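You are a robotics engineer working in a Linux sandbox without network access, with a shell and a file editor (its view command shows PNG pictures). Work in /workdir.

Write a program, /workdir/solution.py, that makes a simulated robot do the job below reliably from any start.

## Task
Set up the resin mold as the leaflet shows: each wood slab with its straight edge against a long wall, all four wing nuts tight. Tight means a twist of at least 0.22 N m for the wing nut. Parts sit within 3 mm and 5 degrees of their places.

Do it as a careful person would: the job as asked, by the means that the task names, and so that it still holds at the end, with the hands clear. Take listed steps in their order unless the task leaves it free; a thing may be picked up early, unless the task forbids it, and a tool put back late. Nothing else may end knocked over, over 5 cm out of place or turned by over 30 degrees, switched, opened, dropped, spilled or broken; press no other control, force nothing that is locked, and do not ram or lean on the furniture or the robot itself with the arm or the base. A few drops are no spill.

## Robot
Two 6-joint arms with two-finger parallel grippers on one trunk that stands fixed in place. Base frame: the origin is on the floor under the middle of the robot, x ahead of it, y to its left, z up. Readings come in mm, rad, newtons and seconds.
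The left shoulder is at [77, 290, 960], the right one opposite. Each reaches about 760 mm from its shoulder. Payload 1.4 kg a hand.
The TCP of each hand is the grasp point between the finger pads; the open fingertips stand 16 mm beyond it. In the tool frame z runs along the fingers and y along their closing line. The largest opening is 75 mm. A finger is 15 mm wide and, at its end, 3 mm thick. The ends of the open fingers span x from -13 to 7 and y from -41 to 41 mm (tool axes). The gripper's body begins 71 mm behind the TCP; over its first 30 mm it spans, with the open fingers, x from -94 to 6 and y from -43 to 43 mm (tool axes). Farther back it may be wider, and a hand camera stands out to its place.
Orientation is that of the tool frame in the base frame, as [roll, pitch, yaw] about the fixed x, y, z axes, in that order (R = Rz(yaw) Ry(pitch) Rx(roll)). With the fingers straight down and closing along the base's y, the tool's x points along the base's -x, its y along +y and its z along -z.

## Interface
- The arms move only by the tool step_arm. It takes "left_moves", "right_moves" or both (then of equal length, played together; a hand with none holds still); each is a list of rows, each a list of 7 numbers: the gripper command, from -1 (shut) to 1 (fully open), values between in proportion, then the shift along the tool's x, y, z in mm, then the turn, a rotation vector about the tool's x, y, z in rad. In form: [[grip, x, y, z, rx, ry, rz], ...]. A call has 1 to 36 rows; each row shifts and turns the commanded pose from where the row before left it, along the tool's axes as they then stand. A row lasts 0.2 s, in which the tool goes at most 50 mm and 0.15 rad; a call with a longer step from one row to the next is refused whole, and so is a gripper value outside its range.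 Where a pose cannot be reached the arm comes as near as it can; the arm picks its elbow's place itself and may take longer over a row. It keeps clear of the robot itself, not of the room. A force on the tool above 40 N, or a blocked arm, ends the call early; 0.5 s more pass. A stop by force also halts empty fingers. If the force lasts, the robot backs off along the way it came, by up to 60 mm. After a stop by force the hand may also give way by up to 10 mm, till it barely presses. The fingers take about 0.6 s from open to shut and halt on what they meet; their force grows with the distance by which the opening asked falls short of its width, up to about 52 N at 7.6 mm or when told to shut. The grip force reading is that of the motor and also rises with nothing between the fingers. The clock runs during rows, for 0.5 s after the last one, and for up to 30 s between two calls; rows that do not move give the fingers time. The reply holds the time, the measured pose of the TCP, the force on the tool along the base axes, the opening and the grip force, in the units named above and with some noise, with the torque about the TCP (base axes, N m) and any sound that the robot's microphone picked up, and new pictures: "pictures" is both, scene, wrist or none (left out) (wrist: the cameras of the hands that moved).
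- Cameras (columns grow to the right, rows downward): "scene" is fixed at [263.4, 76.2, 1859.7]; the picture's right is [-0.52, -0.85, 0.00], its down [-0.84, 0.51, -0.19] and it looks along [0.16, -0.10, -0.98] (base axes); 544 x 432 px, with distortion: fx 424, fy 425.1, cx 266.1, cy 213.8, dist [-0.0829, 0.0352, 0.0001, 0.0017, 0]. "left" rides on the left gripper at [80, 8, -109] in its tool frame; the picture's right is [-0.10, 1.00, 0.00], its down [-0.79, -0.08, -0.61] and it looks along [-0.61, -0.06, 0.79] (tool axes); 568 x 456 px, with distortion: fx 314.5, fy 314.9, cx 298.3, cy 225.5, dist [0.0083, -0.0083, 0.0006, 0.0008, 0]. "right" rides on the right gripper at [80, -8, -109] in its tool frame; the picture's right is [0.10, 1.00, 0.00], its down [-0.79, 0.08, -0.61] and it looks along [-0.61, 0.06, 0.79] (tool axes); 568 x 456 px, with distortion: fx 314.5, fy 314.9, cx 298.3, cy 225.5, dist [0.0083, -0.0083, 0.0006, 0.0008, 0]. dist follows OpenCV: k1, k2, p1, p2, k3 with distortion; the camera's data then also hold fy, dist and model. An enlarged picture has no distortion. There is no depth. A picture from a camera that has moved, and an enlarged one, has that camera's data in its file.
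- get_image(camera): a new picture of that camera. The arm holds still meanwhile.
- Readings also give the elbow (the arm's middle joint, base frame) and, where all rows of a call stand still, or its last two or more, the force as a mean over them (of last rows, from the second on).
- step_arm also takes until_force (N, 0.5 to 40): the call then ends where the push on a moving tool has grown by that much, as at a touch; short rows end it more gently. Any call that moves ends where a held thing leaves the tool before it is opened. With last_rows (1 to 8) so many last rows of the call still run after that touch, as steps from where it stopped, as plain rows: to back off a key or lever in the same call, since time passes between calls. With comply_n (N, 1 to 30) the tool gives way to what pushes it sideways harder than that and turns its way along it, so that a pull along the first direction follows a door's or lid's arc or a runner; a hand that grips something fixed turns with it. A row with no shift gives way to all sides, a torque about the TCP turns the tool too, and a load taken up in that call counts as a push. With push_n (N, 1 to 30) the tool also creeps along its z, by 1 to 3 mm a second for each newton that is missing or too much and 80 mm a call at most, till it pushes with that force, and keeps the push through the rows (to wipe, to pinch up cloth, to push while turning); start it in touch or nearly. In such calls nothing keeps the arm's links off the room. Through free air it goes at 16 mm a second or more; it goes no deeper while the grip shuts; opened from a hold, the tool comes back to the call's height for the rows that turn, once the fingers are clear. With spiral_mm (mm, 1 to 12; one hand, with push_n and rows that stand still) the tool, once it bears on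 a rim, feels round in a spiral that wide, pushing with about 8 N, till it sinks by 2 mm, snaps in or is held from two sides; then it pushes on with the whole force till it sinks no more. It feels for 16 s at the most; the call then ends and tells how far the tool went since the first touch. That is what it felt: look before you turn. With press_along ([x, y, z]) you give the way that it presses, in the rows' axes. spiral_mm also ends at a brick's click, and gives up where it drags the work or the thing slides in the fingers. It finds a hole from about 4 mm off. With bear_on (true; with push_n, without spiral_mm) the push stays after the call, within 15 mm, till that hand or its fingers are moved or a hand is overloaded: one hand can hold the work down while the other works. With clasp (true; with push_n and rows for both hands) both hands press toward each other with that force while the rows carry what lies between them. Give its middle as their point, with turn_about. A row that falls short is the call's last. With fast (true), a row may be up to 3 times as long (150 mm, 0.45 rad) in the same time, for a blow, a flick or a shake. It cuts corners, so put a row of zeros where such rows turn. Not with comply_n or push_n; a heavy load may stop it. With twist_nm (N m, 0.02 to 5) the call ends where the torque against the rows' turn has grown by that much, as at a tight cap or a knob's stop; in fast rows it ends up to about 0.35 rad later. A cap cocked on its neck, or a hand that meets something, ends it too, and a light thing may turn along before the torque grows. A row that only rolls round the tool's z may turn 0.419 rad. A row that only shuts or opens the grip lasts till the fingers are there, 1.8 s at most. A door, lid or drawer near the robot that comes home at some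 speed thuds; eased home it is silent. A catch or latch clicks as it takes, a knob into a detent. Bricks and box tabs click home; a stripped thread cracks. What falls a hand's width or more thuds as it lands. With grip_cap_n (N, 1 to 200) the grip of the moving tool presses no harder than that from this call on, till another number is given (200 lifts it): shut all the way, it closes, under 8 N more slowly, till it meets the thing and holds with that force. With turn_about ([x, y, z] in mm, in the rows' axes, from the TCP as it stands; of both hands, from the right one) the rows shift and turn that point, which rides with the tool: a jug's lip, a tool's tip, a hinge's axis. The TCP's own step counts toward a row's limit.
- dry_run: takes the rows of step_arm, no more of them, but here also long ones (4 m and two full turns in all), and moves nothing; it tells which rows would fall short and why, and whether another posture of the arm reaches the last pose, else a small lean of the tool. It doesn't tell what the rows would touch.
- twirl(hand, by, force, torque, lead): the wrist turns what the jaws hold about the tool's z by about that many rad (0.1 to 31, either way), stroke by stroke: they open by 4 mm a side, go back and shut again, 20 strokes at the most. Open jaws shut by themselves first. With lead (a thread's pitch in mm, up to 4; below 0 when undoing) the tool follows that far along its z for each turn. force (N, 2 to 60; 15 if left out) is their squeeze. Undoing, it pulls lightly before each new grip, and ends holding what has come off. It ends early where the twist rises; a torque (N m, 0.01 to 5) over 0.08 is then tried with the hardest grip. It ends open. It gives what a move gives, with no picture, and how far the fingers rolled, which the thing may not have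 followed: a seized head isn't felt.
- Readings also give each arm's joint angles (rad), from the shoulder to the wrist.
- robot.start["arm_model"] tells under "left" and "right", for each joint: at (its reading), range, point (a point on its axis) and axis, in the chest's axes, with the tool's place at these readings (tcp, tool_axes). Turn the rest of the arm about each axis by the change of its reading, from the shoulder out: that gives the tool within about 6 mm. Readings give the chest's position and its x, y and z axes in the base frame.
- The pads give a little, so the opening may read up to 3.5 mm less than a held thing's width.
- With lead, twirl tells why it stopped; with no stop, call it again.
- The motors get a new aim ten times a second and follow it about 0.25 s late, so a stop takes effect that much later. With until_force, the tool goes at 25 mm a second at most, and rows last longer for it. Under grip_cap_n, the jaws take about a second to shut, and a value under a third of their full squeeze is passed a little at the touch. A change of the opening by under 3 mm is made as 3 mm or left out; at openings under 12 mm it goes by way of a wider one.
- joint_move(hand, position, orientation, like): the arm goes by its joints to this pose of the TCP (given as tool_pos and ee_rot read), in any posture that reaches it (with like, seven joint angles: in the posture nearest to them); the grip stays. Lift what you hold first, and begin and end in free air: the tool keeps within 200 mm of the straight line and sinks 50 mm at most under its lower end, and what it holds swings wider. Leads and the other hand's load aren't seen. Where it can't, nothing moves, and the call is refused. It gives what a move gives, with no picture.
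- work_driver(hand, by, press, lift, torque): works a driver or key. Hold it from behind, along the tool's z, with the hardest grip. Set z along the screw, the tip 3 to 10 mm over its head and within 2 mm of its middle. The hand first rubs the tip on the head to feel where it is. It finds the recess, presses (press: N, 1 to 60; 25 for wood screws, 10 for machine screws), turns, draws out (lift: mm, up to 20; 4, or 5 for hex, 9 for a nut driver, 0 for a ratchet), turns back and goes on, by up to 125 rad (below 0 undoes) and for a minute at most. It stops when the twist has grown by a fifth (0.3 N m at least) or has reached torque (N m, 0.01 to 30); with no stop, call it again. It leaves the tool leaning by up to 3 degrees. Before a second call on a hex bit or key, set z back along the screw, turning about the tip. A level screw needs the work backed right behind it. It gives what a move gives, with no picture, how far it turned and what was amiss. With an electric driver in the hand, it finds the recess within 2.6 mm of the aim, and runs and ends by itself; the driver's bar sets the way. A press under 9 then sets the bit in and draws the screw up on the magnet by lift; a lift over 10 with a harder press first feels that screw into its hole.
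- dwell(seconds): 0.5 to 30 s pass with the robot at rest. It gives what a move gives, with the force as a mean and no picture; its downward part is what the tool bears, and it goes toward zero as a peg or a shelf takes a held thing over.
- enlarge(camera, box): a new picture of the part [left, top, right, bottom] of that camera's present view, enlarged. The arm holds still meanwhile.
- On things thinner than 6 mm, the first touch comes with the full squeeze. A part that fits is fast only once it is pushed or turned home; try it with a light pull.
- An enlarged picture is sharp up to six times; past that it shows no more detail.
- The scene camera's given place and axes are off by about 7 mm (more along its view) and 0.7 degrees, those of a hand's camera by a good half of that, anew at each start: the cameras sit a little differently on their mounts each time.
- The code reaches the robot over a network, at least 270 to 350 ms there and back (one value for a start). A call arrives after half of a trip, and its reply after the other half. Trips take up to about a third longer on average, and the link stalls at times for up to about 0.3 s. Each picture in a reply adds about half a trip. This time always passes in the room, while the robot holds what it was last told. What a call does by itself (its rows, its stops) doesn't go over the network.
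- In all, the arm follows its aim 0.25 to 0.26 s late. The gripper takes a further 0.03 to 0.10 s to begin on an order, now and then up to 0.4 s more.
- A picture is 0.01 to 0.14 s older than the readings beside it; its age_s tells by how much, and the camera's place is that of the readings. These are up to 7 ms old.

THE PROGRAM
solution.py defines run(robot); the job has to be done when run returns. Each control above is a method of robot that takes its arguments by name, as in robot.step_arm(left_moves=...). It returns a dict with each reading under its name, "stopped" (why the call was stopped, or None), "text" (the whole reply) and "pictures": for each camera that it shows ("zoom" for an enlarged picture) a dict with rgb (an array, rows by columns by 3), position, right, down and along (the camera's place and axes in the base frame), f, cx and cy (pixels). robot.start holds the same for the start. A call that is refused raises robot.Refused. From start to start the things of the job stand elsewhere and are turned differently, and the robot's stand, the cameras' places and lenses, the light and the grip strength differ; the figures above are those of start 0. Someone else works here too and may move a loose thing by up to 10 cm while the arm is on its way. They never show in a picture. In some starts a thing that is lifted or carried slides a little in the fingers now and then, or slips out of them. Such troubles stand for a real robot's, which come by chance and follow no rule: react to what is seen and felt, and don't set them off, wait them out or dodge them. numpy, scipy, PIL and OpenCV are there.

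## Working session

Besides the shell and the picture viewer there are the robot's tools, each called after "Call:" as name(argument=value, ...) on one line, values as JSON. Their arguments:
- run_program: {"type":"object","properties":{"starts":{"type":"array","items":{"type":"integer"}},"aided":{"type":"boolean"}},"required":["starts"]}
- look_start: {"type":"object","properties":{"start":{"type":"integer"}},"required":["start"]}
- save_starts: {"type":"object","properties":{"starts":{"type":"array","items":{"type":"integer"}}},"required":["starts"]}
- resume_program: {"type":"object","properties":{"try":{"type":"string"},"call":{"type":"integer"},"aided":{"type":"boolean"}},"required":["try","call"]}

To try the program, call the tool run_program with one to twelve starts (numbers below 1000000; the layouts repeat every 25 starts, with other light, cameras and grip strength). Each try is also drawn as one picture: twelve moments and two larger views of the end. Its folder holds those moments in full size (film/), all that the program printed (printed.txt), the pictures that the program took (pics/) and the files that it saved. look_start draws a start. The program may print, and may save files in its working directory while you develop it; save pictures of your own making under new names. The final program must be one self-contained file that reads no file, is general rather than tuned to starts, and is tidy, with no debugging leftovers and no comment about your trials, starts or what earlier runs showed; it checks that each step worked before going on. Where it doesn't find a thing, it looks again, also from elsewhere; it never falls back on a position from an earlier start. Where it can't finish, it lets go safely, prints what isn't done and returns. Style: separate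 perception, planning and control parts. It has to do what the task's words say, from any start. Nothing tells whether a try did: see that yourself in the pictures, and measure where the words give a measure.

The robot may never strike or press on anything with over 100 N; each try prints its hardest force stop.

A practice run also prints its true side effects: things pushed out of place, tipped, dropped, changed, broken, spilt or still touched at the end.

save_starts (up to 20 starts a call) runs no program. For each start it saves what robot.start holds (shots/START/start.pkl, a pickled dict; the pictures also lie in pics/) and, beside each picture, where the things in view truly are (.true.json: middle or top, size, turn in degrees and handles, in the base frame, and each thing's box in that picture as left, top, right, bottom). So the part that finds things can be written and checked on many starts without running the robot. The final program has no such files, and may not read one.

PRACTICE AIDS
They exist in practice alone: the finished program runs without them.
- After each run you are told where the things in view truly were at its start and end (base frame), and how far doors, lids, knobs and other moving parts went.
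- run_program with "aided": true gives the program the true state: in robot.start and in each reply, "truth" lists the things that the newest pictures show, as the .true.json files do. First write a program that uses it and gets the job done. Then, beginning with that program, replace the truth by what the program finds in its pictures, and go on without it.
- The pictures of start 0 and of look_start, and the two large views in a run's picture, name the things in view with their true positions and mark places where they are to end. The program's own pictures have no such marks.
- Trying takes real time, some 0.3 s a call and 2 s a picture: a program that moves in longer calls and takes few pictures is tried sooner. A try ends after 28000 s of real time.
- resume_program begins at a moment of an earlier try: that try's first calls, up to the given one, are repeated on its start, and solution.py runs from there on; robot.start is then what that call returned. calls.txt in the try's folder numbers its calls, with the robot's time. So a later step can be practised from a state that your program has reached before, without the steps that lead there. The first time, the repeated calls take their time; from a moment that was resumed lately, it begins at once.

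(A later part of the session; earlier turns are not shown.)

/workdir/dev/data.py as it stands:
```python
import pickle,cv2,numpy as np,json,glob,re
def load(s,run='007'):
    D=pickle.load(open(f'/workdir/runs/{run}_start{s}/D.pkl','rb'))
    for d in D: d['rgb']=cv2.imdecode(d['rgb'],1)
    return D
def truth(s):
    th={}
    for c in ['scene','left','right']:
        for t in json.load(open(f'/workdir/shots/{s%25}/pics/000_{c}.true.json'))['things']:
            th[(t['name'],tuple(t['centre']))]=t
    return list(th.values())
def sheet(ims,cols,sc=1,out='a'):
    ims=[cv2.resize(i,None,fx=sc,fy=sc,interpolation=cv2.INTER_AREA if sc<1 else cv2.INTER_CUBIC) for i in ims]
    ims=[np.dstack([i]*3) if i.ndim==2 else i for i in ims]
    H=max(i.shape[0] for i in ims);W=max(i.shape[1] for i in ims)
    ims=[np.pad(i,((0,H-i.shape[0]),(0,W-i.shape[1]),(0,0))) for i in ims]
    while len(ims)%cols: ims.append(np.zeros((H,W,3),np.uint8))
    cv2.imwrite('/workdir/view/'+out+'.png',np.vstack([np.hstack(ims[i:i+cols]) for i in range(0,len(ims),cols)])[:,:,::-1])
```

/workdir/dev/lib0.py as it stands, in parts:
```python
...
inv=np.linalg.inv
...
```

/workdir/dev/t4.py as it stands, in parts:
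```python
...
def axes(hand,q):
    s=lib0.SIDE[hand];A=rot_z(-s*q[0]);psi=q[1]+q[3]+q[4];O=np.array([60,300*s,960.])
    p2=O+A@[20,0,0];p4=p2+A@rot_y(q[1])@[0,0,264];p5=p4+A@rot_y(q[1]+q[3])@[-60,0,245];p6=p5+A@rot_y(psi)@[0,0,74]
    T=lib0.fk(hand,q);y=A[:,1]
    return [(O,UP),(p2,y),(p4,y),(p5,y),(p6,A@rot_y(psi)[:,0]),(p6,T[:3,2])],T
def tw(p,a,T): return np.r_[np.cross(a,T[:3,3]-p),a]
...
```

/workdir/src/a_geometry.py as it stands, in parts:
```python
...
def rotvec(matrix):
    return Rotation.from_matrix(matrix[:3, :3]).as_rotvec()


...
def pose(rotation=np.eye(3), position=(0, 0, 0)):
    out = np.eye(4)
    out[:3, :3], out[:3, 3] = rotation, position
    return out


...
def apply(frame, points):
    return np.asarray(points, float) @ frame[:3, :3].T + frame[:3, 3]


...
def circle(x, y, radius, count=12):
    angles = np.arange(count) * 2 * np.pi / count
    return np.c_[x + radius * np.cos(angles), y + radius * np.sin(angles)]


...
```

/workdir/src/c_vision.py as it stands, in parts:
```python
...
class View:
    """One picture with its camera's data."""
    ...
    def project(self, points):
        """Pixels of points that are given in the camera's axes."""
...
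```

```bash
cd /workdir; cat dev/e2.py | head -60; head -c 9000 runs/004_start0/printed.txt
```

```text
def run(robot):
    L=Arm(robot,'left');R=Arm(robot,'right');D={}
    def keep(n,p,A=None):
        D[n]=dict(p);cv2.imwrite(n+'.png',p['rgb'][:,:,::-1])
        if A: D[n]['tool']=A.meas();D[n]['q']=A.last[A.h+'_joint angles'];D[n]['w']=A.last[A.h+'_grip_width']
    def shot(A,n):
        A.last=robot.get_image(camera=A.h) if False else A.last
        p=robot.get_image(camera=A.h)['pictures'][A.h];keep(n,p,A);return p
    sc=robot.start['pictures']['scene']
    for n,X in dict(s_L1a=[390,198,760],s_L1b=[590,198,760],s_base1=[500,60,760],s_base2=[640,60,760],s_base3=[500,-60,760],s_base4=[640,-60,760],s_bar=[549,380,750],s_S=[434,-3,760]).items():
        keep(n,zoom_at(robot,'scene',sc,X,6))
    keep('s_base',zoom_at(robot,'scene',sc,[570,0,750],4))
    keep('s_slabs',zoom_at(robot,'scene',sc,[560,-245,750],4.5))
    keep('s_walls',zoom_at(robot,'scene',sc,[530,230,750],3.5))
    L.go(tool('left',[450,200,880],10));p=shot(L,'l_wall');keep('l_wall_z1',zoom_at(robot,'left',p,[380,198,766],4),L);keep('l_wall_z2',zoom_at(robot,'left',p,[432,198,766],5),L)
    L.go(tool('left',[480,380,880],30,0));L.go(tool('left',[500,380,820],45,0));p=shot(L,'l_bar');keep('l_bar_z',zoom_at(robot,'left',p,[544,446,750],2),L)
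    L.go(tool('left',[480,380,900],20,0))
    R.go(tool('right',[500,-450,900],15));R.go(tool('right',[520,-455,810],15));p=shot(R,'r_nut');keep('r_nut_z',zoom_at(robot,'right',p,[530,-460,750],3),R)
    R.go(tool('right',[540,-430,820],35));p=shot(R,'r_nut2');keep('r_nut2_z',zoom_at(robot,'right',p,[633,-379,750],4),R);keep('r_nut2_z2',zoom_at(robot,'right',p,[600,-444,750],4),R)
    R.go(tool('right',[450,-300,900],15));R.go(tool('right',[470,-20,900],15));p=shot(R,'r_base')
    R.go(tool('right',[440,-80,830],25));p=shot(R,'r_base2');keep('r_stud',zoom_at(robot,'right',p,[488,-60,780],2.5),R)
    R.go(tool('right',[440,-80,900],15))
    p=shot(R,'r_open')
    keep('r_tipA',robot.enlarge(camera='right',box=[160,160,255,236])['pictures']['zoom'],R)
    keep('r_tipB',robot.enlarge(camera='right',box=[330,170,425,246])['pictures']['zoom'],R)
    R.g=-1;R.send([[-1,0,0,0,0,0,0]]);p=shot(R,'r_shut')
    keep('r_tipC',robot.enlarge(camera='right',box=[250,170,345,246])['pictures']['zoom'],R)
    pickle.dump(D,open('D.pkl','wb'))
(array([0.52, 0.24, 0.  , 1.45, 1.45, 1.58, 0.52]), np.float64(425.3632998828222)) [0.52, 0.239, 0.0, 1.445, 1.452, 1.578, 0.518]
(array([0.53, 0.26, 0.  , 1.42, 1.47, 1.57, 0.53]), np.float64(428.66321458885443)) [0.529, 0.258, 0.0, 1.422, 1.473, 1.567, 0.525]
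 t2.9 p [ 298.9 -447.6  961.6] err [-1.1  2.4  1.6] [-0.08  0.05  0.  ] F [-0.7, 1.6, -0.2] T [0.01, 0.02, -0.01] w 74.9 0.0
zero t4.0 p [ 306.6  134.9 1007.6] err [0.1 0.1 0. ] [0. 0. 0.] F [-0.1, -0.5, -1.8] T [-0.01, 0.01, -0.01] w 74.9 0.0
zero t5.0 p [ 306.6  134.9 1007.6] err [0.1 0.1 0. ] [0. 0. 0.] F [0.1, 0.0, 0.2] T [-0.02, -0.01, 0.02] w 74.9 0.0
zero t6.1 p [ 306.6  134.9 1007.6] err [0.1 0.1 0. ] [0. 0. 0.] F [0.3, -0.4, 0.2] T [0.0, 0.02, -0.02] w 74.9 0.1
clock: 6.1
left_tool_pos: [306.6, 134.9, 1007.6]
left_ee_rot: [3.138, 0.009, 3.14]
left_wrist_force: [0.3, -0.4, 0.2]
left_mean force: [-0.11, 0.17, 0.01]
left_ft_torque: [0.0, 0.02, -0.02]
left_grip_width: 74.9
left_finger_force: 0.1
left_joint angles: [0.52, 0.239, 0.0, 1.445, 1.452, 1.578, 0.518]
left_elbow: [131.9, 258.9, 1215.9]
right_tool_pos: [299.1, -447.7, 961.7]
right_ee_rot: [-3.14, 0.0, 2.581]
right_wrist_force: [-0.3, 0.5, 1.3]
right_mean force: [-0.86, 0.74, -0.2]
right_ft_torque: [-0.03, -0.01, -0.02]
right_grip_width: 74.9
right_finger_force: 0.1
right_joint angles: [-0.553, 0.204, 0.0, 1.674, 1.264, 1.573, 0.007]
right_elbow: [122.1, -339.1, 1218.9]
left joints allow a turn about the tool's z of: [2.618, -1.571]
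chest position: [0.0, -0.0, 960.0]
chest axes: [[1.0, 0.0, 0.0], [0.0, 1.0, 0.0], [0.0, 0.0, 1.0]]
mv t8.3 p [448.4  99.9 902.2] err [-1.6 -0.1  2.2] [0.3  0.17 0.14] F [-1.7, 1.1, -0.1] T [0.0, 0.05, 0.02] w 74.9 0.0
zero t9.4 p [448.5  99.9 902.4] err [-1.5 -0.1  2.4] [0.3  0.17 0.14] F [-1.2, 0.9, -0.6] T [-0.02, 0.04, 0.0] w 74.9 0.0
zero t10.4 p [448.5  99.9 902.4] err [-1.5 -0.1  2.4] [0.3  0.17 0.14] F [-1.9, 0.8, -0.6] T [0.05, 0.01, 0.02] w 74.9 0.1
zero t11.4 p [448.6  99.8 902.4] err [-1.4 -0.2  2.4] [0.3  0.17 0.14] F [-1.1, 0.8, -0.5] T [0.02, 0.02, 0.0] w 74.9 0.1
[1, 0, 0] t12.5 p [448.7  99.8 902.4] err [-2.3 -0.2  2.4] [0.25 0.07 0.14] F [-0.6, 0.4, 0.7] T [-0.01, 0.01, -0.01] w 74.9 0.0
[1, 0, 0] t13.5 p [449.9 100.4 902.5] err [-2.1  0.4  2.5] [ 0.27 -0.13  0.18] F [0.0, 1.5, 0.0] T [0.01, 0.03, 0.01] w 74.9 0.0
[1, 0, 0] t14.6 p [450.3 101.4 901.2] err [-2.7  1.4  1.2] [0.35 0.02 0.18] F [-1.2, 0.5, 0.1] T [-0.01, 0.01, 0.02] w 74.9 0.1
[1, 0, 0] t15.6 p [451.8 100.9 901.2] err [-2.2  0.9  1.2] [ 0.32 -0.03  0.18] F [-2.1, 0.8, -0.1] T [0.04, 0.01, 0.0] w 74.9 0.0
[1, 0, 0] t16.7 p [453.2 101.  902.2] err [-1.8  1.   2.2] [ 0.22 -0.24  0.18] F [-1.0, 0.4, -1.3] T [0.0, -0.03, 0.02] w 74.9 0.0
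[1, 0, 0] t17.7 p [454.6 101.7 902.2] err [-1.4  1.7  2.2] [ 0.19 -0.29  0.18] F [-1.6, 1.6, -0.1] T [-0.01, 0.01, 0.03] w 74.9 0.1
[-1, 0, 0] t18.8 p [454.5 101.5 902.3] err [-0.5  1.5  2.3] [ 0.19 -0.29  0.18] F [-0.8, 1.2, -0.6] T [-0.01, 0.0, -0.01] w 74.9 0.0
[-1, 0, 0] t19.8 p [454.2 100.9 902.6] err [0.2 0.9 2.6] [ 0.19 -0.29  0.07] F [-1.5, 1.1, 0.3] T [0.04, 0.01, 0.03] w 74.9 0.1
[-1, 0, 0] t20.9 p [454.  100.1 902.7] err [1.  0.1 2.7] [ 0.14 -0.39 -0.05] F [-0.2, 0.3, 0.2] T [0.02, 0.0, 0.0] w 74.9 0.0
[-1, 0, 0] t21.9 p [453.1 100.8 901.3] err [1.1 0.8 1.3] [ 0.22 -0.24  0.07] F [0.3, -0.1, -0.7] T [0.03, 0.01, 0.01] w 74.9 0.1
[-1, 0, 0] t22.9 p [451.8 101.5 899.9] err [ 0.8  1.5 -0.1] [0.35 0.02 0.07] F [0.5, -0.8, 0.2] T [0.01, 0.01, -0.02] w 74.9 0.2
[-1, 0, 0] t24.0 p [451.2 101.2 899.5] err [ 1.2  1.2 -0.5] [ 0.35  0.14 -0.07] F [0.9, -0.3, 0.7] T [0.0, 0.03, 0.01] w 74.9 0.0
[-1, 0, 0] t25.0 p [450.  101.6 898.2] err [ 1.   1.6 -1.8] [ 0.51  0.32 -0.05] F [0.5, -1.1, 0.5] T [0.03, 0.03, 0.01] w 74.9 0.0
[-1, 0, 0] t26.1 p [448.3 102.3 896. ] err [ 0.3  2.3 -4. ] [ 0.59  0.6  -0.07] F [0.5, -0.8, 1.2] T [0.01, 0.01, -0.01] w 74.9 0.1
[0, 1, 0] t27.1 p [448.7 102.3 895.7] err [ 0.7  1.3 -4.3] [ 0.58  0.48 -0.05] F [1.3, -0.4, -0.5] T [0.02, 0.02, 0.0] w 74.9 0.1
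[0, 1, 0] t28.2 p [448.8 102.8 895.8] err [ 0.8  0.8 -4.2] [ 0.58  0.48 -0.05] F [0.9, -0.6, 0.2] T [0.01, -0.01, -0.02] w 74.9 0.0
[0, 1, 0] t29.2 p [447.9 103.9 895.2] err [-0.1  0.9 -4.8] [0.64 0.58 0.07] F [0.6, -0.3, 1.3] T [-0.01, 0.02, 0.01] w 74.9 0.0
[0, 1, 0] t30.3 p [447.7 104.3 895.5] err [-0.3  0.3 -4.5] [0.64 0.58 0.07] F [1.0, -1.7, 0.1] T [0.01, 0.0, 0.05] w 74.9 0.0
[0, 1, 0] t31.3 p [448.  104.9 896. ] err [ 0.  -0.1 -4. ] [0.64 0.58 0.18] F [0.4, -0.9, 1.2] T [0.01, -0.01, 0.02] w 74.9 0.0
[0, 1, 0] t32.4 p [447.1 105.7 896.4] err [-0.9 -0.3 -3.6] [0.64 0.58 0.18] F [1.3, -1.9, 0.4] T [0.03, -0.01, 0.03] w 74.9 0.0
[0, -1, 0] t33.4 p [447.  105.5 896.3] err [-1.   0.5 -3.7] [0.64 0.58 0.07] F [1.1, -0.9, -0.6] T [0.05, 0.03, 0.0] w 74.9 0.1
[0, -1, 0] t34.5 p [446.8 105.2 896.2] err [-1.2  1.2 -3.8] [0.69 0.68 0.06] F [-1.1, 1.1, -0.4] T [0.03, -0.01, 0.0] w 74.9 0.0
[0, -1, 0] t35.5 p [446.2 104.3 896.2] err [-1.8  1.3 -3.8] [ 0.59  0.6  -0.07] F [0.3, 0.7, -0.4] T [0.05, 0.01, 0.02] w 74.9 0.2
[0, -1, 0] t36.5 p [446.3 104.4 896.3] err [-1.7  2.4 -3.7] [ 0.59  0.6  -0.07] F [0.6, 0.8, -0.3] T [0.0, -0.01, 0.01] w 74.9 0.0
[0, -1, 0] t37.6 p [446.8 103.6 897. ] err [-1.2  2.6 -3. ] [ 0.54  0.5  -0.07] F [-0.2, -0.7, -1.7] T [0.01, 0.02, -0.02] w 74.9 0.1
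[0, -1, 0] t38.6 p [447.2 102.  898.1] err [-0.8  2.  -1.9] [ 0.48  0.27 -0.16] F [-0.8, 0.6, -0.8] T [0.03, 0.01, 0.01] w 74.9 0.1
[0, -1, 0] t39.7 p [447.2 101.9 898.1] err [-0.8  2.9 -1.9] [ 0.48  0.27 -0.16] F [-0.9, 0.6, -0.4] T [0.02, 0.03, -0.02] w 74.9 0.1
[0, -1, 0] t40.7 p [446.6 100.3 897.9] err [-1.4  2.3 -2.1] [ 0.38  0.32 -0.2 ] F [-1.6, 0.9, -0.3] T [0.02, -0.02, 0.0] w 74.9 0.0
[0, 0, 1] t41.8 p [447.   99.1 899.1] err [-1.   1.1 -1.9] [ 0.25  0.07 -0.2 ] F [-0.9, -0.7, 0.7] T [0.02, 0.0, 0.01] w 74.9 0.1
[0, 0, 1] t42.8 p [447.   99.3 899.3] err [-1.   1.3 -2.7] [ 0.31  0.17 -0.14] F [-1.2, -0.2, 0.2] T [0.0, -0.03, 0.02] w 74.9 0.2
[0, 0, 1] t43.9 p [447.9  98.9 901.2] err [-0.1  0.9 -1.8] [ 0.28  0.12 -0.14] F [-0.7, 1.0, -0.6] T [-0.03, 0.0, 0.03] w 74.9 0.1
[0, 0, 1] t44.9 p [447.6  99.  901.4] err [-0.4  1.  -2.6] [ 0.28  0.12 -0.14] F [-1.1, -0.1, -1.4] T [-0.01, -0.02, 0.02] w 74.9 0.1
[0, 0, 1] t46.0 p [447.7  99.  901.4] err [-0.3  1.  -3.6] [ 0.28  0.12 -0.14] F [-0.5, -0.3, 0.1] T [0.02, -0.05, 0.01] w 74.9 0.0
[0, 0, 1] t47.0 p [447.1  99.2 902. ] err [-0.9  1.2 -4. ] [ 0.31  0.17 -0.2 ] F [-0.5, -0.8, 0.5] T [-0.01, -0.02, -0.02] w 74.9 0.0
[0, 0, -1] t48.0 p [447.2  99.1 902. ] err [-0.8  1.1 -3. ] [ 0.31  0.17 -0.2 ] F [-0.6, -0.2, -0.1] T [0.01, -0.03, -0.01] w 74.9 0.1
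[0, 0, -1] t49.1 p [447.4  98.9 902.2] err [-0.6  0.9 -1.8] [ 0.31  0.17 -0.2 ] F [0.8, 0.9, -0.7] T [-0.01, -0.02, -0.04] w 74.9 0.1
[0, 0, -1] t50.1 p [447.5  98.9 902.3] err [-0.5  0.9 -0.7] [ 0.25  0.07 -0.2 ] F [0.3, -1.2, 0.3] T [0.0, 0.01, -0.03] w 74.9 0.1
[0, 0, -1] t51.2 p [447.4  98.8 902.2] err [-0.6  0.8  0.2] [ 0.31  0.17 -0.2 ] F [0.1, 0.5, 0.4] T [-0.01, 0.01, -0.03] w 74.9 0.1
[0, 0, -1] t52.2 p [448.2  99.1 902. ] err [0.2 1.1 1. ] [ 0.25  0.07 -0.09] F [0.8, 1.1, 0.3] T [-0.01, 0.0, -0.03] w 74.9 0.1
[0, 0, -1] t53.3 p [448.4  99.4 901.2] err [0.4 1.4 1.2] [ 0.23  0.02 -0.09] F [0.3, -0.3, -0.2] T [-0.02, 0.02, 0.02] w 74.9 0.0
[0, 0, -1] t54.3 p [448.4  98.3 900.5] err [0.4 0.3 1.5] [ 0.12 -0.19 -0.2 ] F [-0.4, -0.9, 0.5] T [0.01, -0.02, 0.0] w 74.9 0.2
[0, 0, -1] t55.4 p [448.8  98.7 900.5] err [0.8 0.7 2.5] [ 0.12 -0.19 -0.09] F [-0.3, -0.5, 0.1] T [0.03, 0.03, 0.0] w 74.9 0.0
dwell t58.2 p [448.7  98.7 900.3] err [0.7 0.7 2.3] [ 0.12 -0.19 -0.09] F [0.9, -0.8, 0.4] T [0.01, -0.03, -0.03] w 74.9 0.0
left hand would fall short: row 1 (row 1: the arm can't take that pose from this posture; short by 131.0 mm and 0.209 rad; no clear posture reaches the last pose from here)
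 t60.2 p [536.7  56.3 855.1] err [ 1.7 -3.7  5.1] [-0.53 -0.97 -0.28] F [-0.6, 1.1, -0.4] T [0.03, 0.03, 0.01] w 0.0 36.3
 t61.5 p [534.9  57.9 794.1] err [-0.1 -2.1 -0.9] [ 0.13  0.05 -0.19] F [2.1, -1.1, -0.5] T [0.04, 0.02, -0.02] w 0.0 36.6
STOP stopped in row 2 (left hand): the force on the tool changed by as much as was asked; the commanded pose now lies on the row's line, as far along as the tool got
touch t64.8 p [535.9  56.7 775.1] err [ 0.9 -3.3 40.1] [-0.27 -0.46 -0.22] F [-0.8, 0.1, 0.1] T [0.01, 0.0, -0.04] w 0.0 35.9
clock: 64.8
left_tool_pos: [535.9, 56.7, 775.1]
left_ee_rot: [-3.141, 0.271, 2.67]
left_wrist_force: [-0.8, 0.1, 0.1]
left_ft_torque: [0.01, 0.0, -0.04]
left_grip_width: 0.0
left_finger_force: 35.9
left_joint angles: [0.473, 1.178, 0.0, 0.801, 0.89, 1.571, 0.002]
left_elbow: [295.1, 180.0, 1060.9]
right_tool_pos: [300.2, -449.0, 962.1]
right_ee_rot: [-3.14, 0.004, 2.581]
right_wrist_force: [-0.4, -0.1, -0.7]
right_ft_torque: [-0.01, 0.01, 0.02]
right_grip_width: 74.9
right_finger_force: 0.0
right_joint angles: [-0.555, 0.206, 0.0, 1.669, 1.264, 1.573, 0.005]
right_elbow: [123.1, -339.1, 1218.0]
left joints allow a turn
```

```bash
cd /workdir; cat dev/e3.py | head -60; head -c 7000 runs/006_start8/printed.txt; head -5 runs/006_start8/calls.txt
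```

```text
def run(robot):
    t0=time.time();LOG=[]
    L=Arm(robot,'left');R=Arm(robot,'right')
    goq(R,ik('right',tool('right',[260,-470,1000]))[0])
    A=L;q0=ik('left',tool('left',[470,150,860],5,30))[0]
    def st(q,tag,**k):
        goq(A,q,**k);LOG.append((tag,q.copy(),ik(A.h,A.meas())[0],np.array(A.last[A.h+'_joint angles']),A.last[A.h+'_wrist_force'],A.last[A.h+'_ft_torque']))
    st(q0,'start')
    m=np.array([1,1,0,1,1,1,1.]);q=q0.copy()
    for sg,n in [(1,10),(-1,14),(1,12)]:
        for i in range(n):
            q=q+sg*m*[.002,.002,0,.002,.004,.004,.004];st(q,'stair')
    for amp in [.01,.02,.04,.08]:
        for sg in [-1,1,-1,1]:
            q=q+sg*m*amp*[1,1,0,-1,1,1,1];st(q,'amp%g'%amp)
    for amp in [.04]:
        for sg in [-1,1,-1,1]:
            q=q+sg*m*amp*[1,1,0,-1,1,1,1];st(q,'slow%g'%amp,step=3)
    pickle.dump(LOG,open('log.pkl','wb'));print(time.time()-t0)
37.82418084144592
1 1.9 s step_arm
2 6.0 s step_arm
3 7.1 s step_arm
4 8.1 s step_arm
5 9.1 s step_arm
```

```bash
cd /workdir; python - <<'EOF'
import pickle,numpy as np
np.set_printoptions(precision=1,suppress=True,linewidth=200)
L=pickle.load(open('runs/006_start8/log.pkl','rb'));q0=L[0][1]
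for tag,q,qm,qr,F,T in L: print('%-8s'%tag,np.delete(q-q0,2)*1000,' got',np.delete(qm-q0,2)*1000,' lag',np.delete(q-qm,2)*1000)
EOF
```

```text
start    [0. 0. 0. 0. 0. 0.]  got [ -6.1 -11.   10.6   3.6  -2.4  -9.9]  lag [  6.1  11.  -10.6  -3.6   2.4   9.9]
stair    [2. 2. 2. 4. 4. 4.]  got [-3.9 -7.9  4.8  1.9  0.6 -1.9]  lag [ 5.9  9.9 -2.8  2.1  3.4  5.9]
stair    [4. 4. 4. 8. 8. 8.]  got [ 1.  -5.8  6.7  2.8  6.  -0.9]  lag [ 3.   9.8 -2.7  5.2  2.   8.9]
stair    [ 6.  6.  6. 12. 12. 12.]  got [ 2.4 -4.5  7.7  6.4 11.5  7.6]  lag [ 3.6 10.5 -1.7  5.6  0.5  4.4]
stair    [ 8.  8.  8. 16. 16. 16.]  got [ 3.5 -1.9  8.2 17.2  9.9  8.1]  lag [ 4.5  9.9 -0.2 -1.2  6.1  7.9]
stair    [10. 10. 10. 20. 20. 20.]  got [ 6.   0.2  9.6 19.7 15.2 17.7]  lag [4.  9.8 0.4 0.3 4.8 2.3]
stair    [12. 12. 12. 24. 24. 24.]  got [ 8.2 -0.1 10.  22.  19.7 17.9]  lag [ 3.8 12.1  2.   2.   4.3  6.1]
stair    [14. 14. 14. 28. 28. 28.]  got [ 9.6  3.2 13.1 24.6 21.6 17.6]  lag [ 4.4 10.8  0.9  3.4  6.4 10.4]
stair    [16. 16. 16. 32. 32. 32.]  got [11.5  5.3 18.  31.4 26.1 26.8]  lag [ 4.5 10.7 -2.   0.6  5.9  5.2]
stair    [18. 18. 18. 36. 36. 36.]  got [16.4  7.2 20.6 32.1 31.4 29.8]  lag [ 1.6 10.8 -2.6  3.9  4.6  6.2]
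stair    [20. 20. 20. 40. 40. 40.]  got [18.9 10.1 21.  37.  37.5 38.5]  lag [ 1.1  9.9 -1.   3.   2.5  1.5]
stair    [18. 18. 18. 36. 36. 36.]  got [17.  13.8 16.8 32.8 35.4 37.5]  lag [ 1.   4.2  1.2  3.2  0.6 -1.5]
stair    [16. 16. 16. 32. 32. 32.]  got [17.7 12.8 17.5 33.9 34.9 34.2]  lag [-1.7  3.2 -1.5 -1.9 -2.9 -2.2]
stair    [14. 14. 14. 28. 28. 28.]  got [14.9 13.5 16.7 33.3 29.4 30.4]  lag [-0.9  0.5 -2.7 -5.3 -1.4 -2.4]
stair    [12. 12. 12. 24. 24. 24.]  got [13.5 12.9 14.2 28.2 29.3 28.7]  lag [-1.5 -0.9 -2.2 -4.2 -5.3 -4.7]
stair    [10. 10. 10. 20. 20. 20.]  got [14.9 14.1  8.4 22.7 25.2 21. ]  lag [-4.9 -4.1  1.6 -2.7 -5.2 -1. ]
stair    [ 8.  8.  8. 16. 16. 16.]  got [12.5 12.2  8.2 20.6 21.7 20.5]  lag [-4.5 -4.2 -0.2 -4.6 -5.7 -4.5]
stair    [ 6.  6.  6. 12. 12. 12.]  got [10.  12.1  9.9 11.6 16.6 19.8]  lag [-4.  -6.1 -3.9  0.4 -4.6 -7.8]
stair    [4. 4. 4. 8. 8. 8.]  got [ 8.4 13.6  3.7  9.4 11.8 11.1]  lag [-4.4 -9.6  0.3 -1.4 -3.8 -3.1]
stair    [2. 2. 2. 4. 4. 4.]  got [ 4.1 12.2  5.   3.6  9.   7.7]  lag [ -2.1 -10.2  -3.    0.4  -5.   -3.7]
stair    [ 0.  0.  0.  0.  0. -0.]  got [ 1.8 11.6  4.6  2.3  4.1  0.4]  lag [ -1.8 -11.6  -4.6  -2.3  -4.1  -0.4]
stair    [-2. -2. -2. -4. -4. -4.]  got [ 2.3 10.5  4.2 -3.8  4.7  0.6]  lag [ -4.3 -12.5  -6.2  -0.2  -8.7  -4.6]
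stair    [-4. -4. -4. -8. -8. -8.]  got [  0.4   7.9   1.4 -11.4  -1.6  -6.6]  lag [ -4.4 -11.9  -5.4   3.4  -6.4  -1.4]
stair    [ -6.  -6.  -6. -12. -12. -12.]  got [ -2.5   9.1 -12.8  -4.3  -6.6  -7.6]  lag [ -3.5 -15.1   6.8  -7.7  -5.4  -4.4]
stair    [ -8.  -8.  -8. -16. -16. -16.]  got [ -5.    7.  -10.9  -6.2 -11.8 -15. ]  lag [ -3.  -15.    2.9  -9.8  -4.2  -1. ]
stair    [ -6.  -6.  -6. -12. -12. -12.]  got [ -4.1   6.   -8.9  -9.  -10.9 -15.2]  lag [ -1.9 -12.    2.9  -3.   -1.1   3.2]
stair    [-4. -4. -4. -8. -8. -8.]  got [ -4.    5.9  -0.9 -10.3  -8.   -7.9]  lag [ 0.  -9.9 -3.1  2.3 -0.  -0.1]
stair    [-2. -2. -2. -4. -4. -4.]  got [-1.8  7.  -1.3 -9.2 -4.3 -6.8]  lag [-0.2 -9.  -0.7  5.2  0.3  2.8]
stair    [ 0.  0.  0.  0.  0. -0.]  got [-2.1  8.5 -3.   0.5 -1.2 -6.8]  lag [ 2.1 -8.5  3.  -0.5  1.2  6.8]
stair    [2. 2. 2. 4. 4. 4.]  got [ 1.   7.4 -0.1  4.5  1.7 -2.5]  lag [ 1.  -5.4  2.1 -0.5  2.3  6.5]
stair    [4. 4. 4. 8. 8. 8.]  got [1.2 6.1 0.8 4.1 5.1 6.5]  lag [ 2.8 -2.1  3.2  3.9  2.9  1.5]
stair    [ 6.  6.  6. 12. 12. 12.]  got [ 4.   6.6  0.1 20.4 10.2  6.7]  lag [ 2.  -0.6  5.9 -8.4  1.8  5.3]
stair    [ 8.  8.  8. 16. 16. 16.]  got [ 3.6  7.   5.6 16.2  9.2  6.4]  lag [ 4.4  1.   2.4 -0.2  6.8  9.6]
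stair    [10. 10. 10. 20. 20. 20.]  got [ 5.4  7.  11.7 16.1 16.6 13.2]  lag [ 4.6  3.  -1.7  3.9  3.4  6.8]
stair    [12. 12. 12. 24. 24. 24.]  got [ 9.9  8.2 10.6 23.9 20.8 20.9]  lag [2.1 3.8 1.4 0.1 3.2 3.1]
stair    [14. 14. 14. 28. 28. 28.]  got [11.6  8.7 12.  30.3 25.6 21.8]  lag [ 2.4  5.3  2.  -2.3  2.4  6.2]
stair    [16. 16. 16. 32. 32. 32.]  got [13.7 11.  11.7 38.  28.6 30.1]  lag [ 2.3  5.   4.3 -6.   3.4  1.9]
amp0.01  [ 6.  6. 26. 22. 22. 22.]  got [10.9 13.1 23.4 24.4 24.9 23.3]  lag [-4.9 -7.1  2.6 -2.4 -2.9 -1.3]
amp0.01  [16. 16. 16. 32. 32. 32.]  got [13.9 13.6 15.  35.6 28.8 24.3]  lag [ 2.1  2.4  1.  -3.6  3.2  7.7]
amp0.01  [ 6.  6. 26. 22. 22. 22.]  got [ 8.7 12.6 14.2 34.9 24.4 22.1]  lag [ -2.7  -6.6  11.8 -12.9  -2.4  -0.1]
amp0.01  [16. 16. 16. 32. 32. 32.]  got [14.3 12.6 13.8 37.  29.3 25.8]  lag [ 1.7  3.4  2.2 -5.   2.7  6.2]
amp0.02  [-4. -4. 36. 12. 12. 12.]  got [ 4.4 11.2 30.9 15.  22.1 15.7]  lag [ -8.4 -15.2   5.1  -3.  -10.1  -3.7]
amp0.02  [16. 16. 16. 32. 32. 32.]  got [11.8 10.7 26.9 28.4 27.9 25.2]  lag [  4.2   5.3 -10.9   3.6   4.1   6.8]
amp0.02  [-4. -4. 36. 12. 12. 12.]  got [ 2.8  9.1 32.6 13.9 19.4 18.1]  lag [ -6.8 -13.1   3.4  -1.9  -7.4  -6.1]
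amp0.02  [16. 16. 16. 32. 32. 32.]  got [14.2  9.3 27.8 28.6 31.6 29.6]  lag [  1.8   6.7 -11.8   3.4   0.4   2.4]
amp0.04  [-24. -24.  56.  -8.  -8.  -8.]  got [-18.8  -3.1  44.8  -0.   -3.6  -3.6]  lag [ -5.2 -20.9  11.2  -8.   -4.4  -4.4]
amp0.04  [16. 16. 16. 32. 32. 32.]  got [13.1  2.8 16.  32.  29.5 28.3]  lag [ 2.9 13.2 -0.  -0.   2.5  3.7]
amp0.04  [-24. -24.  56.  -8.  -8.  -8.]  got [-17.7  -1.   44.9   2.7  -2.7  -4.5]  lag [ -6.3 -23.   11.1 -10.7  -5.3  -3.5]
amp0.04  [16. 16. 16. 32. 32. 32.]  got [12.4  1.4 25.1 26.9 30.1 23.6]  lag [ 3.6 14.6 -9.1  5.1  1.9  8.4]
amp0.08  [-64. -64.  96. -48. -48. -48.]  got [-61.5 -46.8  93.1 -43.9 -43.2 -42.2]  lag [ -2.5 -17.2   2.9  -4.1  -4.8  -5.8]
amp0.08  [16. 16. 16. 32. 32. 32.]  got [13.8 -0.  24.2 22.5 28.1 24.9]  lag [ 2.2 16.  -8.2  9.5  3.9  7.1]
amp0.08  [-64. -64.  96. -48. -48. -48.]  got [-60.9 -47.6  92.9 -45.5 -42.1 -43.7]  lag [ -3.1 -16.4   3.1  -2.5  -5.9  -4.3]
amp0.08  [16. 16. 16. 32. 32. 32.]  got [16.2  6.  15.9 30.9 30.7 27.5]  lag [-0.2 10.   0.1  1.1  1.3  4.5]
slow0.04 [-24. -24.  56.  -8.  -8.  -8.]  got [-19.6  -8.   52.1  -5.1  -2.1  -2.4]  lag [ -4.4 -16.    3.9  -2.9  -5.9  -5.6]
slow0.04 [16. 16. 16. 32. 32. 32.]  got [11.  -1.5 31.9 20.6 25.6 21.2]  lag [  5.   17.5 -15.9  11.4   6.4  10.8]
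slow0.04 [-24. -24.  56.  -8.  -8.  -8.]  got [-19.5 -11.9  59.4  -9.9  -0.3  -1.4]  lag [ -4.5 -12.1  -3.4   1.9  -7.7  -6.6]
slow0.04 [16. 16. 16. 32. 32. 32.]  got [14.8  1.2 23.7 26.4 30.2 25. ]  lag [ 1.2 14.8 -7.7  5.6  1.8  7. ]
```

```bash
cd /workdir; python - <<'EOF'
exec(open('/workdir/dev/core.py').read())
D=load(0);ims=[d['rgb'] for d in D if d['name']=='tip']
ims+=[cv2.imread('runs/005_start8/r_tip%s.png'%k)[:,:,::-1] for k in 'AC']
ims=[(255*(i/255.)**.55).astype(np.uint8) for i in ims]
sheet(ims,3,.95)
EOF
```

```text
(no output)
```

View /workdir/view/a.png

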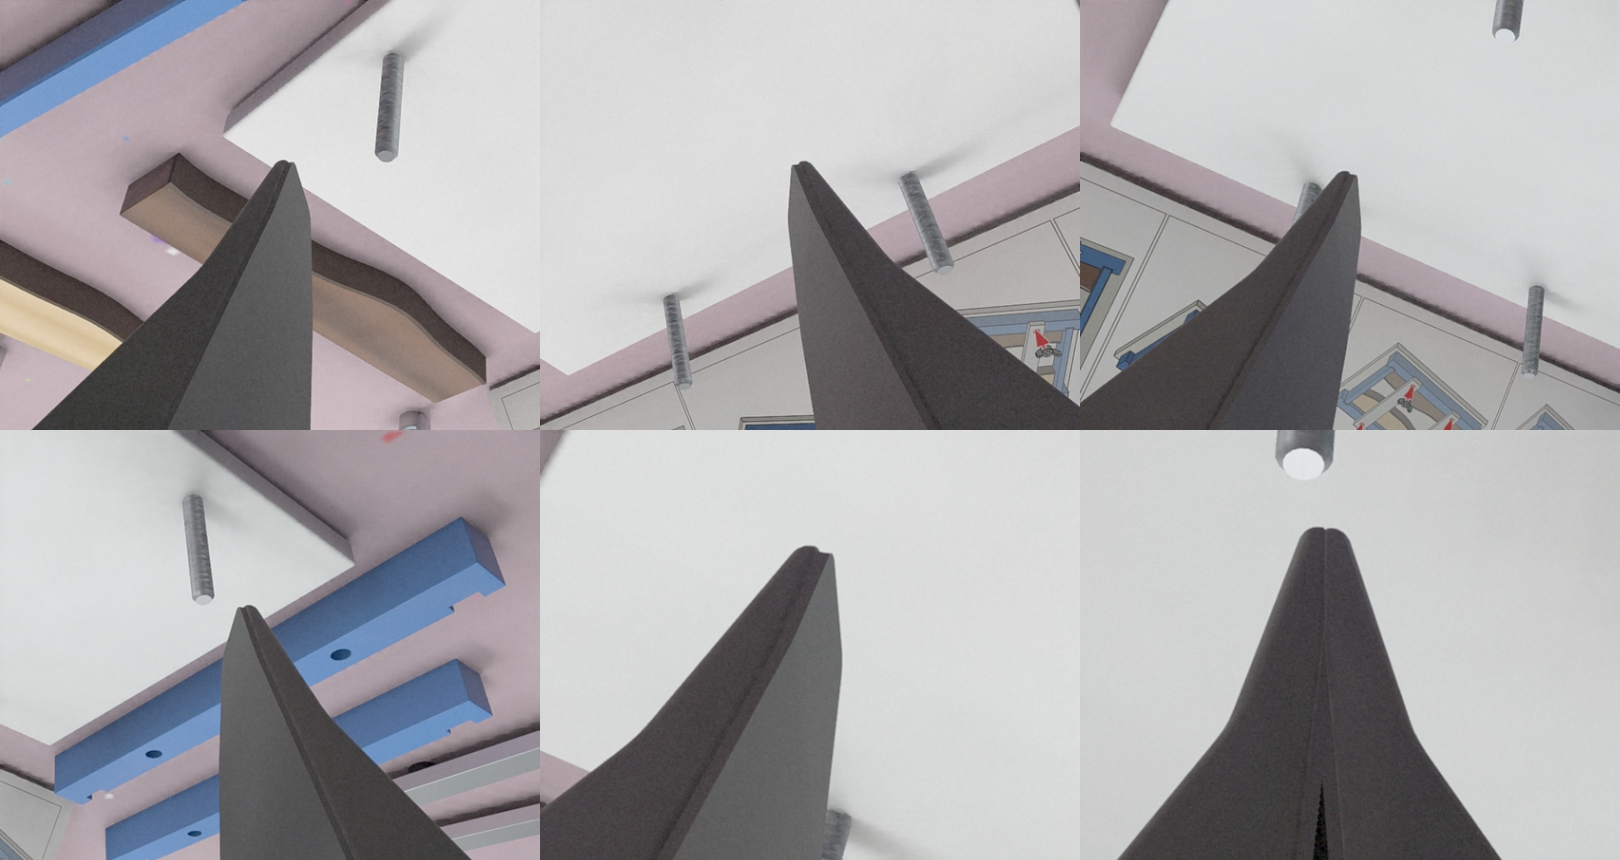

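```bash
cd /workdir; cat > dev/t6.py <<'EOF'
src=open('/workdir/dev/t4.py').read().split('def design')[0];exec(src)
for s in (8,3,19):
    L=pickle.load(open(f'runs/006_start{s}/log.pkl','rb'));A=[];B=[]
    for tag,q,qm,qr,F,Tq in L:
        ax,T=axes('left',qm);J=np.array([tw(p,a,T) for p,a in ax]);J[:,:3]/=1000
        A.append(np.delete(q-qm,2));B.append(J@np.r_[F,Tq])
    A=np.array(A);B=np.array(B)
    print(s,[(np.polyfit(A[:,j],B[:,j],1).round(2).tolist(),np.corrcoef(A[:,j],B[:,j])[0,1].round(2).item()) for j in range(6)],'\n  maxlag',np.percentile(np.abs(A),90,axis=0)*1000)
EOF
python dev/t6.py; sed -n '/^STOP/,$p' runs/004_start0/printed.txt | grep -E "^(STOP|[a-z0-9\[ ,\-]*\]? ?t[0-9])" | head -30
cat > dev/t7.py <<'EOF'
exec(open('/workdir/dev/core.py').read())
CAL=pickle.load(open('dev/calib2.pkl','rb'))
KIN={(0,'left'):(.2,0,1.5),(0,'right'):(1.6,2.9,6.1),(9,'left'):(-5.5,2.4,11.7),(9,'right'):(.8,1.9,2.9),(10,'left'):(3.5,-4.3,-2.4),(10,'right'):(-2.8,1,7.4),(16,'left'):(.4,-4.1,3),(16,'right'):(4.1,2.3,2),(18,'left'):(3.9,-.3,-5.2),(18,'right'):(-1.7,-1.4,2.5),(22,'left'):(-3.3,2.3,-1.1),(22,'right'):(3.7,.1,-5.9)}
SIL={}
for s in [0,9,10,16,18,22]:
    D=load(s)
    for h in ('left','right'):
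        X=CAL[s,h][0]['X'];ds=[d for d in D if d['name']=='tip' and d['hand']==h];rays=[]
        first=View([d for d in D if d['name']=='first' and d['hand']==h][0])
        for k,d in zip((-1,1),ds):
            v=View(d);g=cv2.GaussianBlur(v.rgb.max(2),(0,0),1);thr=(np.percentile(g[:200],70)+np.percentile(g[-40:],10))/2
            n,lab=cv2.connectedComponents((cv2.morphologyEx((g<thr).astype(np.uint8),cv2.MORPH_OPEN,np.ones((3,3),np.uint8))))
            m=lab==np.bincount(lab[-1][lab[-1]>0]).argmax();ys,xs=np.nonzero(m);top=ys.min();ap=np.array([xs[ys<top+4].mean(),top-.5])
            lens=X@inv(first.pose)@v.pose
            r=lens[:3,:3]@np.r_[(ap-v.centre)/v.focal,1];rays.append(r/norm(r));SIL[s,h,k]=(m,lens,v.focal,v.centre,d['w'])
        w=ds[0]['w'];A=[];b=[]
        for k,r in zip((-1,1),rays):
            P=np.eye(3)-np.outer(r,r);A.append(P);b.append(P@(np.array([6,k*(w/2+1.3),16])-X[:3,3]))
        e=np.linalg.lstsq(np.vstack(A),np.hstack(b),rcond=None);print(s,h,w,e[0],KIN[s,h],e[0]-KIN[s,h],e[1]);SIL[s,h]=e[0]
pickle.dump(SIL,open('dev/sil.pkl','wb'))
EOF
python dev/t7.py
```

```text
8 [([8.06, -0.02], 0.13), ([2.51, 0.02], 0.11), ([-36.99, 0.04], -0.45), ([16.57, 0.07], 0.21), ([-1.46, 0.01], -0.07), ([3.81, 0.0], 0.34)] 
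  maxlag [ 5.1  16.04 10.73  8.15  6.41  8.09]
3 [([5.92, -0.07], 0.1), ([1.83, 0.03], 0.08), ([-20.73, -0.05], -0.41), ([18.02, 0.0], 0.27), ([0.43, 0.03], 0.03), ([4.38, -0.01], 0.53)] 
  maxlag [ 5.13 16.97 15.95  9.29  8.88  9.7 ]
19 [([13.12, -0.0], 0.23), ([-0.76, 0.04], -0.03), ([-23.88, 0.16], -0.37), ([8.16, 0.11], 0.13), ([-1.26, 0.0], -0.11), ([4.3, 0.0], 0.62)] 
  maxlag [ 4.72 17.77 11.98  9.86  9.92  9.2 ]
STOP stopped in row 2 (left hand): the force on the tool changed by as much as was asked; the commanded pose now lies on the row's line, as far along as the tool got
touch t64.8 p [535.9  56.7 775.1] err [ 0.9 -3.3 40.1] [-0.27 -0.46 -0.22] F [-0.8, 0.1, 0.1] T [0.01, 0.0, -0.04] w 0.0 35.9
zero t65.9 p [535.9  56.6 775. ] err [ 0.  -0.1 -0.1] [0. 0. 0.] F [-0.9, 0.0, 0.4] T [0.03, -0.01, -0.02] w 0.0 35.8
zero t66.9 p [535.9  56.7 775. ] err [ 0.   0.  -0.1] [0. 0. 0.] F [-0.7, 0.0, -1.1] T [-0.01, 0.02, 0.01] w 0.0 36.2
up t68.0 p [532.2  58.1 776.7] err [ -3.7   1.4 -13.4] [ 0.43  0.81 -0.11] F [-1.7, -0.4, -1.5] T [-0.03, -0.01, -0.03] w 0.0 36.2
pull t71.4 p [497.4  50.6 792.6] err [26.5 -6.1  2.5] [-1.93 -5.38  0.47] F [5.4, -0.5, 1.9] T [0.02, 0.03, -0.04] w 0.0 36.0
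0 left 74.9 [-13.99   4.54  25.  ] (0.2, 0, 1.5) [-14.19   4.54  23.5 ] [4.13]
0 right 74.9 [-32.39  19.51  43.02] (1.6, 2.9, 6.1) [-33.99  16.61  36.92] [154.16]
9 left 74.9 [-19.3    0.5   14.08] (-5.5, 2.4, 11.7) [-13.8   -1.9    2.38] [201.22]
9 right 74.9 [-21.75  14.55  38.08] (0.8, 1.9, 2.9) [-22.55  12.65  35.18] [0.15]
10 left 74.9 [-7.72 -0.15 -8.03] (3.5, -4.3, -2.4) [-11.22   4.15  -5.63] [392.16]
10 right 74.9 [-36.34   9.53  51.37] (-2.8, 1, 7.4) [-33.54   8.53  43.97] [5.12]
16 left 75.0 [-26.63   6.19  40.75] (0.4, -4.1, 3) [-27.03  10.29  37.75] [32.33]
16 right 75.0 [-31.42  -9.8   47.5 ] (4.1, 2.3, 2) [-35.52 -12.1   45.5 ] [63.54]
18 left 75.0 [-40.01  -8.24  58.99] (3.9, -0.3, -5.2) [-43.91  -7.94  64.19] [17.21]
18 right 75.0 [-43.48   4.01  66.48] (-1.7, -1.4, 2.5) [-41.78   5.41  63.98] [3.77]
22 left 75.1 [-41.81  -3.38  66.17] (-3.3, 2.3, -1.1) [-38.51  -5.68  67.27] [23.58]
22 right 75.1 [-19.34  -7.74  30.8 ] (3.7, 0.1, -5.9) [-23.04  -7.84  36.7 ] [7.63]
```

```bash
cd /workdir; python - <<'EOF'
exec(open('/workdir/dev/core.py').read())
CAL=pickle.load(open('dev/calib2.pkl','rb'));ims=[]
for s in [0,9,10,16,18,22]:
    D=load(s)
    for h in ('left','right'):
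        X=CAL[s,h][0]['X'];ds=[d for d in D if d['name']=='tip' and d['hand']==h]
        first=View([d for d in D if d['name']=='first' and d['hand']==h][0])
        for k,d in zip((-1,1),ds):
            v=View(d);lens=X@inv(first.pose)@v.pose
            p=v.project(apply(inv(lens),np.array([6,k*38.8,16.]))).astype(int);im=d['rgb'].copy();cv2.circle(im,tuple(p),3,(255,0,0),-1)
            ims.append(im[100:330,170:400])
print(X, v.focal,v.centre, lens)
sheet(ims,8,.8)
EOF
```

```text
[[   0.1    -0.79   -0.61   79.81]
 [   1.      0.08    0.06   -8.02]
 [  -0.     -0.61    0.79 -110.75]
 [   0.      0.      0.      1.  ]] [938.6 938.6] [ 23.9 257.3] [[   0.1    -0.79   -0.61   79.81]
 [   1.      0.08    0.06   -8.02]
 [  -0.     -0.61    0.79 -110.75]
 [   0.      0.      0.      1.  ]]
```

View /workdir/view/a.png

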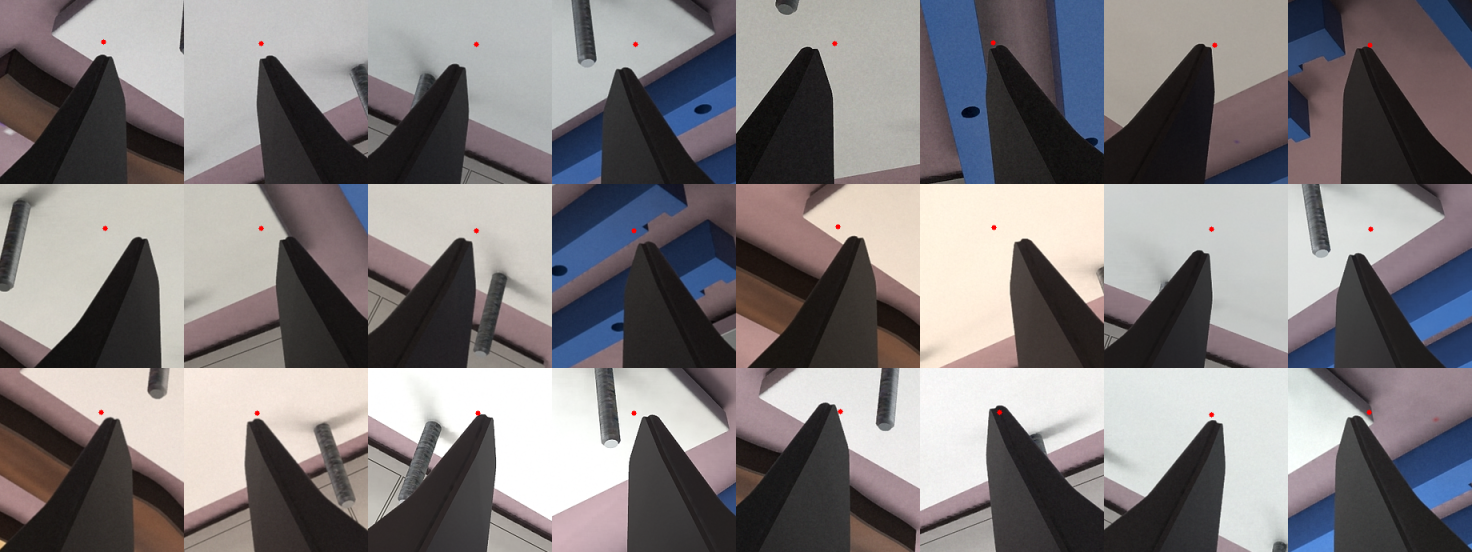

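```bash
cd /workdir; python - <<'EOF'
exec(open('/workdir/dev/core.py').read())
for s in range(0,25,3):
    st=pickle.load(open(f'shots/{s}/start.pkl','rb'));o=[]
    for h in ('left','right'):
        X=inv(pose(Rotation.from_euler('xyz',st[h+'_ee_rot']).as_matrix(),st[h+'_tool_pos']))@View(st['pictures'][h]).pose
        o+=[X[:3,3],rotvec(X)*1000]
    print(s,*o)
D=load(22)
for d in D:
    if d.get('hand')=='right' and d['name']!='tip':
        X=inv(d['tool'])@View(d).pose;print(X[:3,3],rotvec(X)*1000,d.get('age_s'))
print({k:v for k,v in st['pictures']['left'].items() if k!='rgb'}); print(list(st))
EOF
```

```text
0 [  79.53    8.47 -109.99] [-494.52 -548.16 1602.72] [  79.86   -7.91 -110.12] [-532.79 -484.04 1416.62]
3 [  79.96    8.93 -109.6 ] [-495.42 -546.21 1602.29] [  79.75   -7.96 -110.68] [-533.42 -481.63 1415.12]
6 [  80.9     7.73 -109.37] [-496.33 -547.52 1601.07] [  79.98   -7.61 -110.69] [-532.55 -483.05 1415.69]
9 [  80.46    8.27 -109.87] [-497.12 -547.44 1602.25] [  80.23   -7.83 -110.34] [-534.21 -483.44 1416.67]
12 [  79.54    8.1  -109.99] [-498.17 -550.14 1600.7 ] [  80.1    -7.94 -110.78] [-534.91 -486.97 1415.02]
15 [  80.46    8.05 -109.86] [-494.42 -548.58 1601.03] [  80.11   -7.7  -110.04] [-530.55 -484.38 1416.27]
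18 [  80.96    7.87 -109.67] [-498.21 -548.53 1602.99] [  79.9    -7.79 -110.54] [-534.35 -484.21 1416.07]
21 [  80.03    7.05 -110.02] [-495.39 -545.73 1602.37] [  80.26   -7.8  -110.72] [-532.26 -481.96 1417.3 ]
24 [  80.7     7.43 -109.58] [-497.65 -548.12 1602.58] [  80.13   -8.07 -110.17] [-533.88 -484.41 1415.23]
[  79.62   -8.06 -110.84] [-535.63 -483.3  1416.32] 0.077
[  79.71   -8.56 -110.68] [-534.54 -484.8  1415.95] 0.077
[  80.22   -8.52 -110.7 ] [-535.88 -484.61 1415.92] 0.095
[  80.07   -7.58 -110.74] [-534.37 -483.42 1417.45] 0.087
[  80.16   -7.54 -110.93] [-535.01 -485.85 1415.65] 0.094
[  79.95   -7.72 -110.81] [-533.06 -483.04 1417.53] 0.079
[  79.82   -8.09 -110.47] [-535.41 -485.4  1415.85] 0.086
[  79.71   -7.95 -110.56] [-533.29 -483.37 1416.39] 0.092
[  80.38   -8.42 -110.61] [-535.48 -484.86 1416.76] 0.076
[  79.6    -8.27 -110.6 ] [-534.97 -485.31 1417.8 ] 0.068
[  79.74   -7.81 -110.67] [-533.98 -483.84 1417.34] 0.076
[  79.94   -7.65 -110.92] [-533.69 -482.83 1417.78] 0.08
[  80.38   -7.79 -110.76] [-536.05 -483.58 1416.01] 0.097
[  80.16   -8.23 -110.73] [-535.57 -484.66 1416.71] 0.078
[  79.93   -7.67 -110.72] [-533.87 -483.83 1417.01] 0.096
{'position': array([ 196.9,  453.4, 1101. ]), 'right': array([0.09, 1.  , 0.01]), 'down': array([ 0.79, -0.08,  0.61]), 'along': array([ 0.61, -0.05, -0.79]), 'f': 314.5, 'cx': 298.3, 'cy': 225.5, 'fy': 314.9, 'dist': array([ 0.01, -0.01,  0.  ,  0.  ,  0.  ]), 'model': 'radial', 'age_s': 0.025}
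['stopped', 'text', 'clock', 'left_tool_pos', 'left_ee_rot', 'left_wrist_force', 'left_ft_torque', 'left_grip_width', 'left_finger_force', 'left_joint angles', 'left_elbow', 'right_tool_pos', 'right_ee_rot', 'right_wrist_force', 'right_ft_torque', 'right_grip_width', 'right_finger_force', 'right_joint angles', 'right_elbow', 'chest position', 'chest axes', 'pictures', 'arm_model']
```

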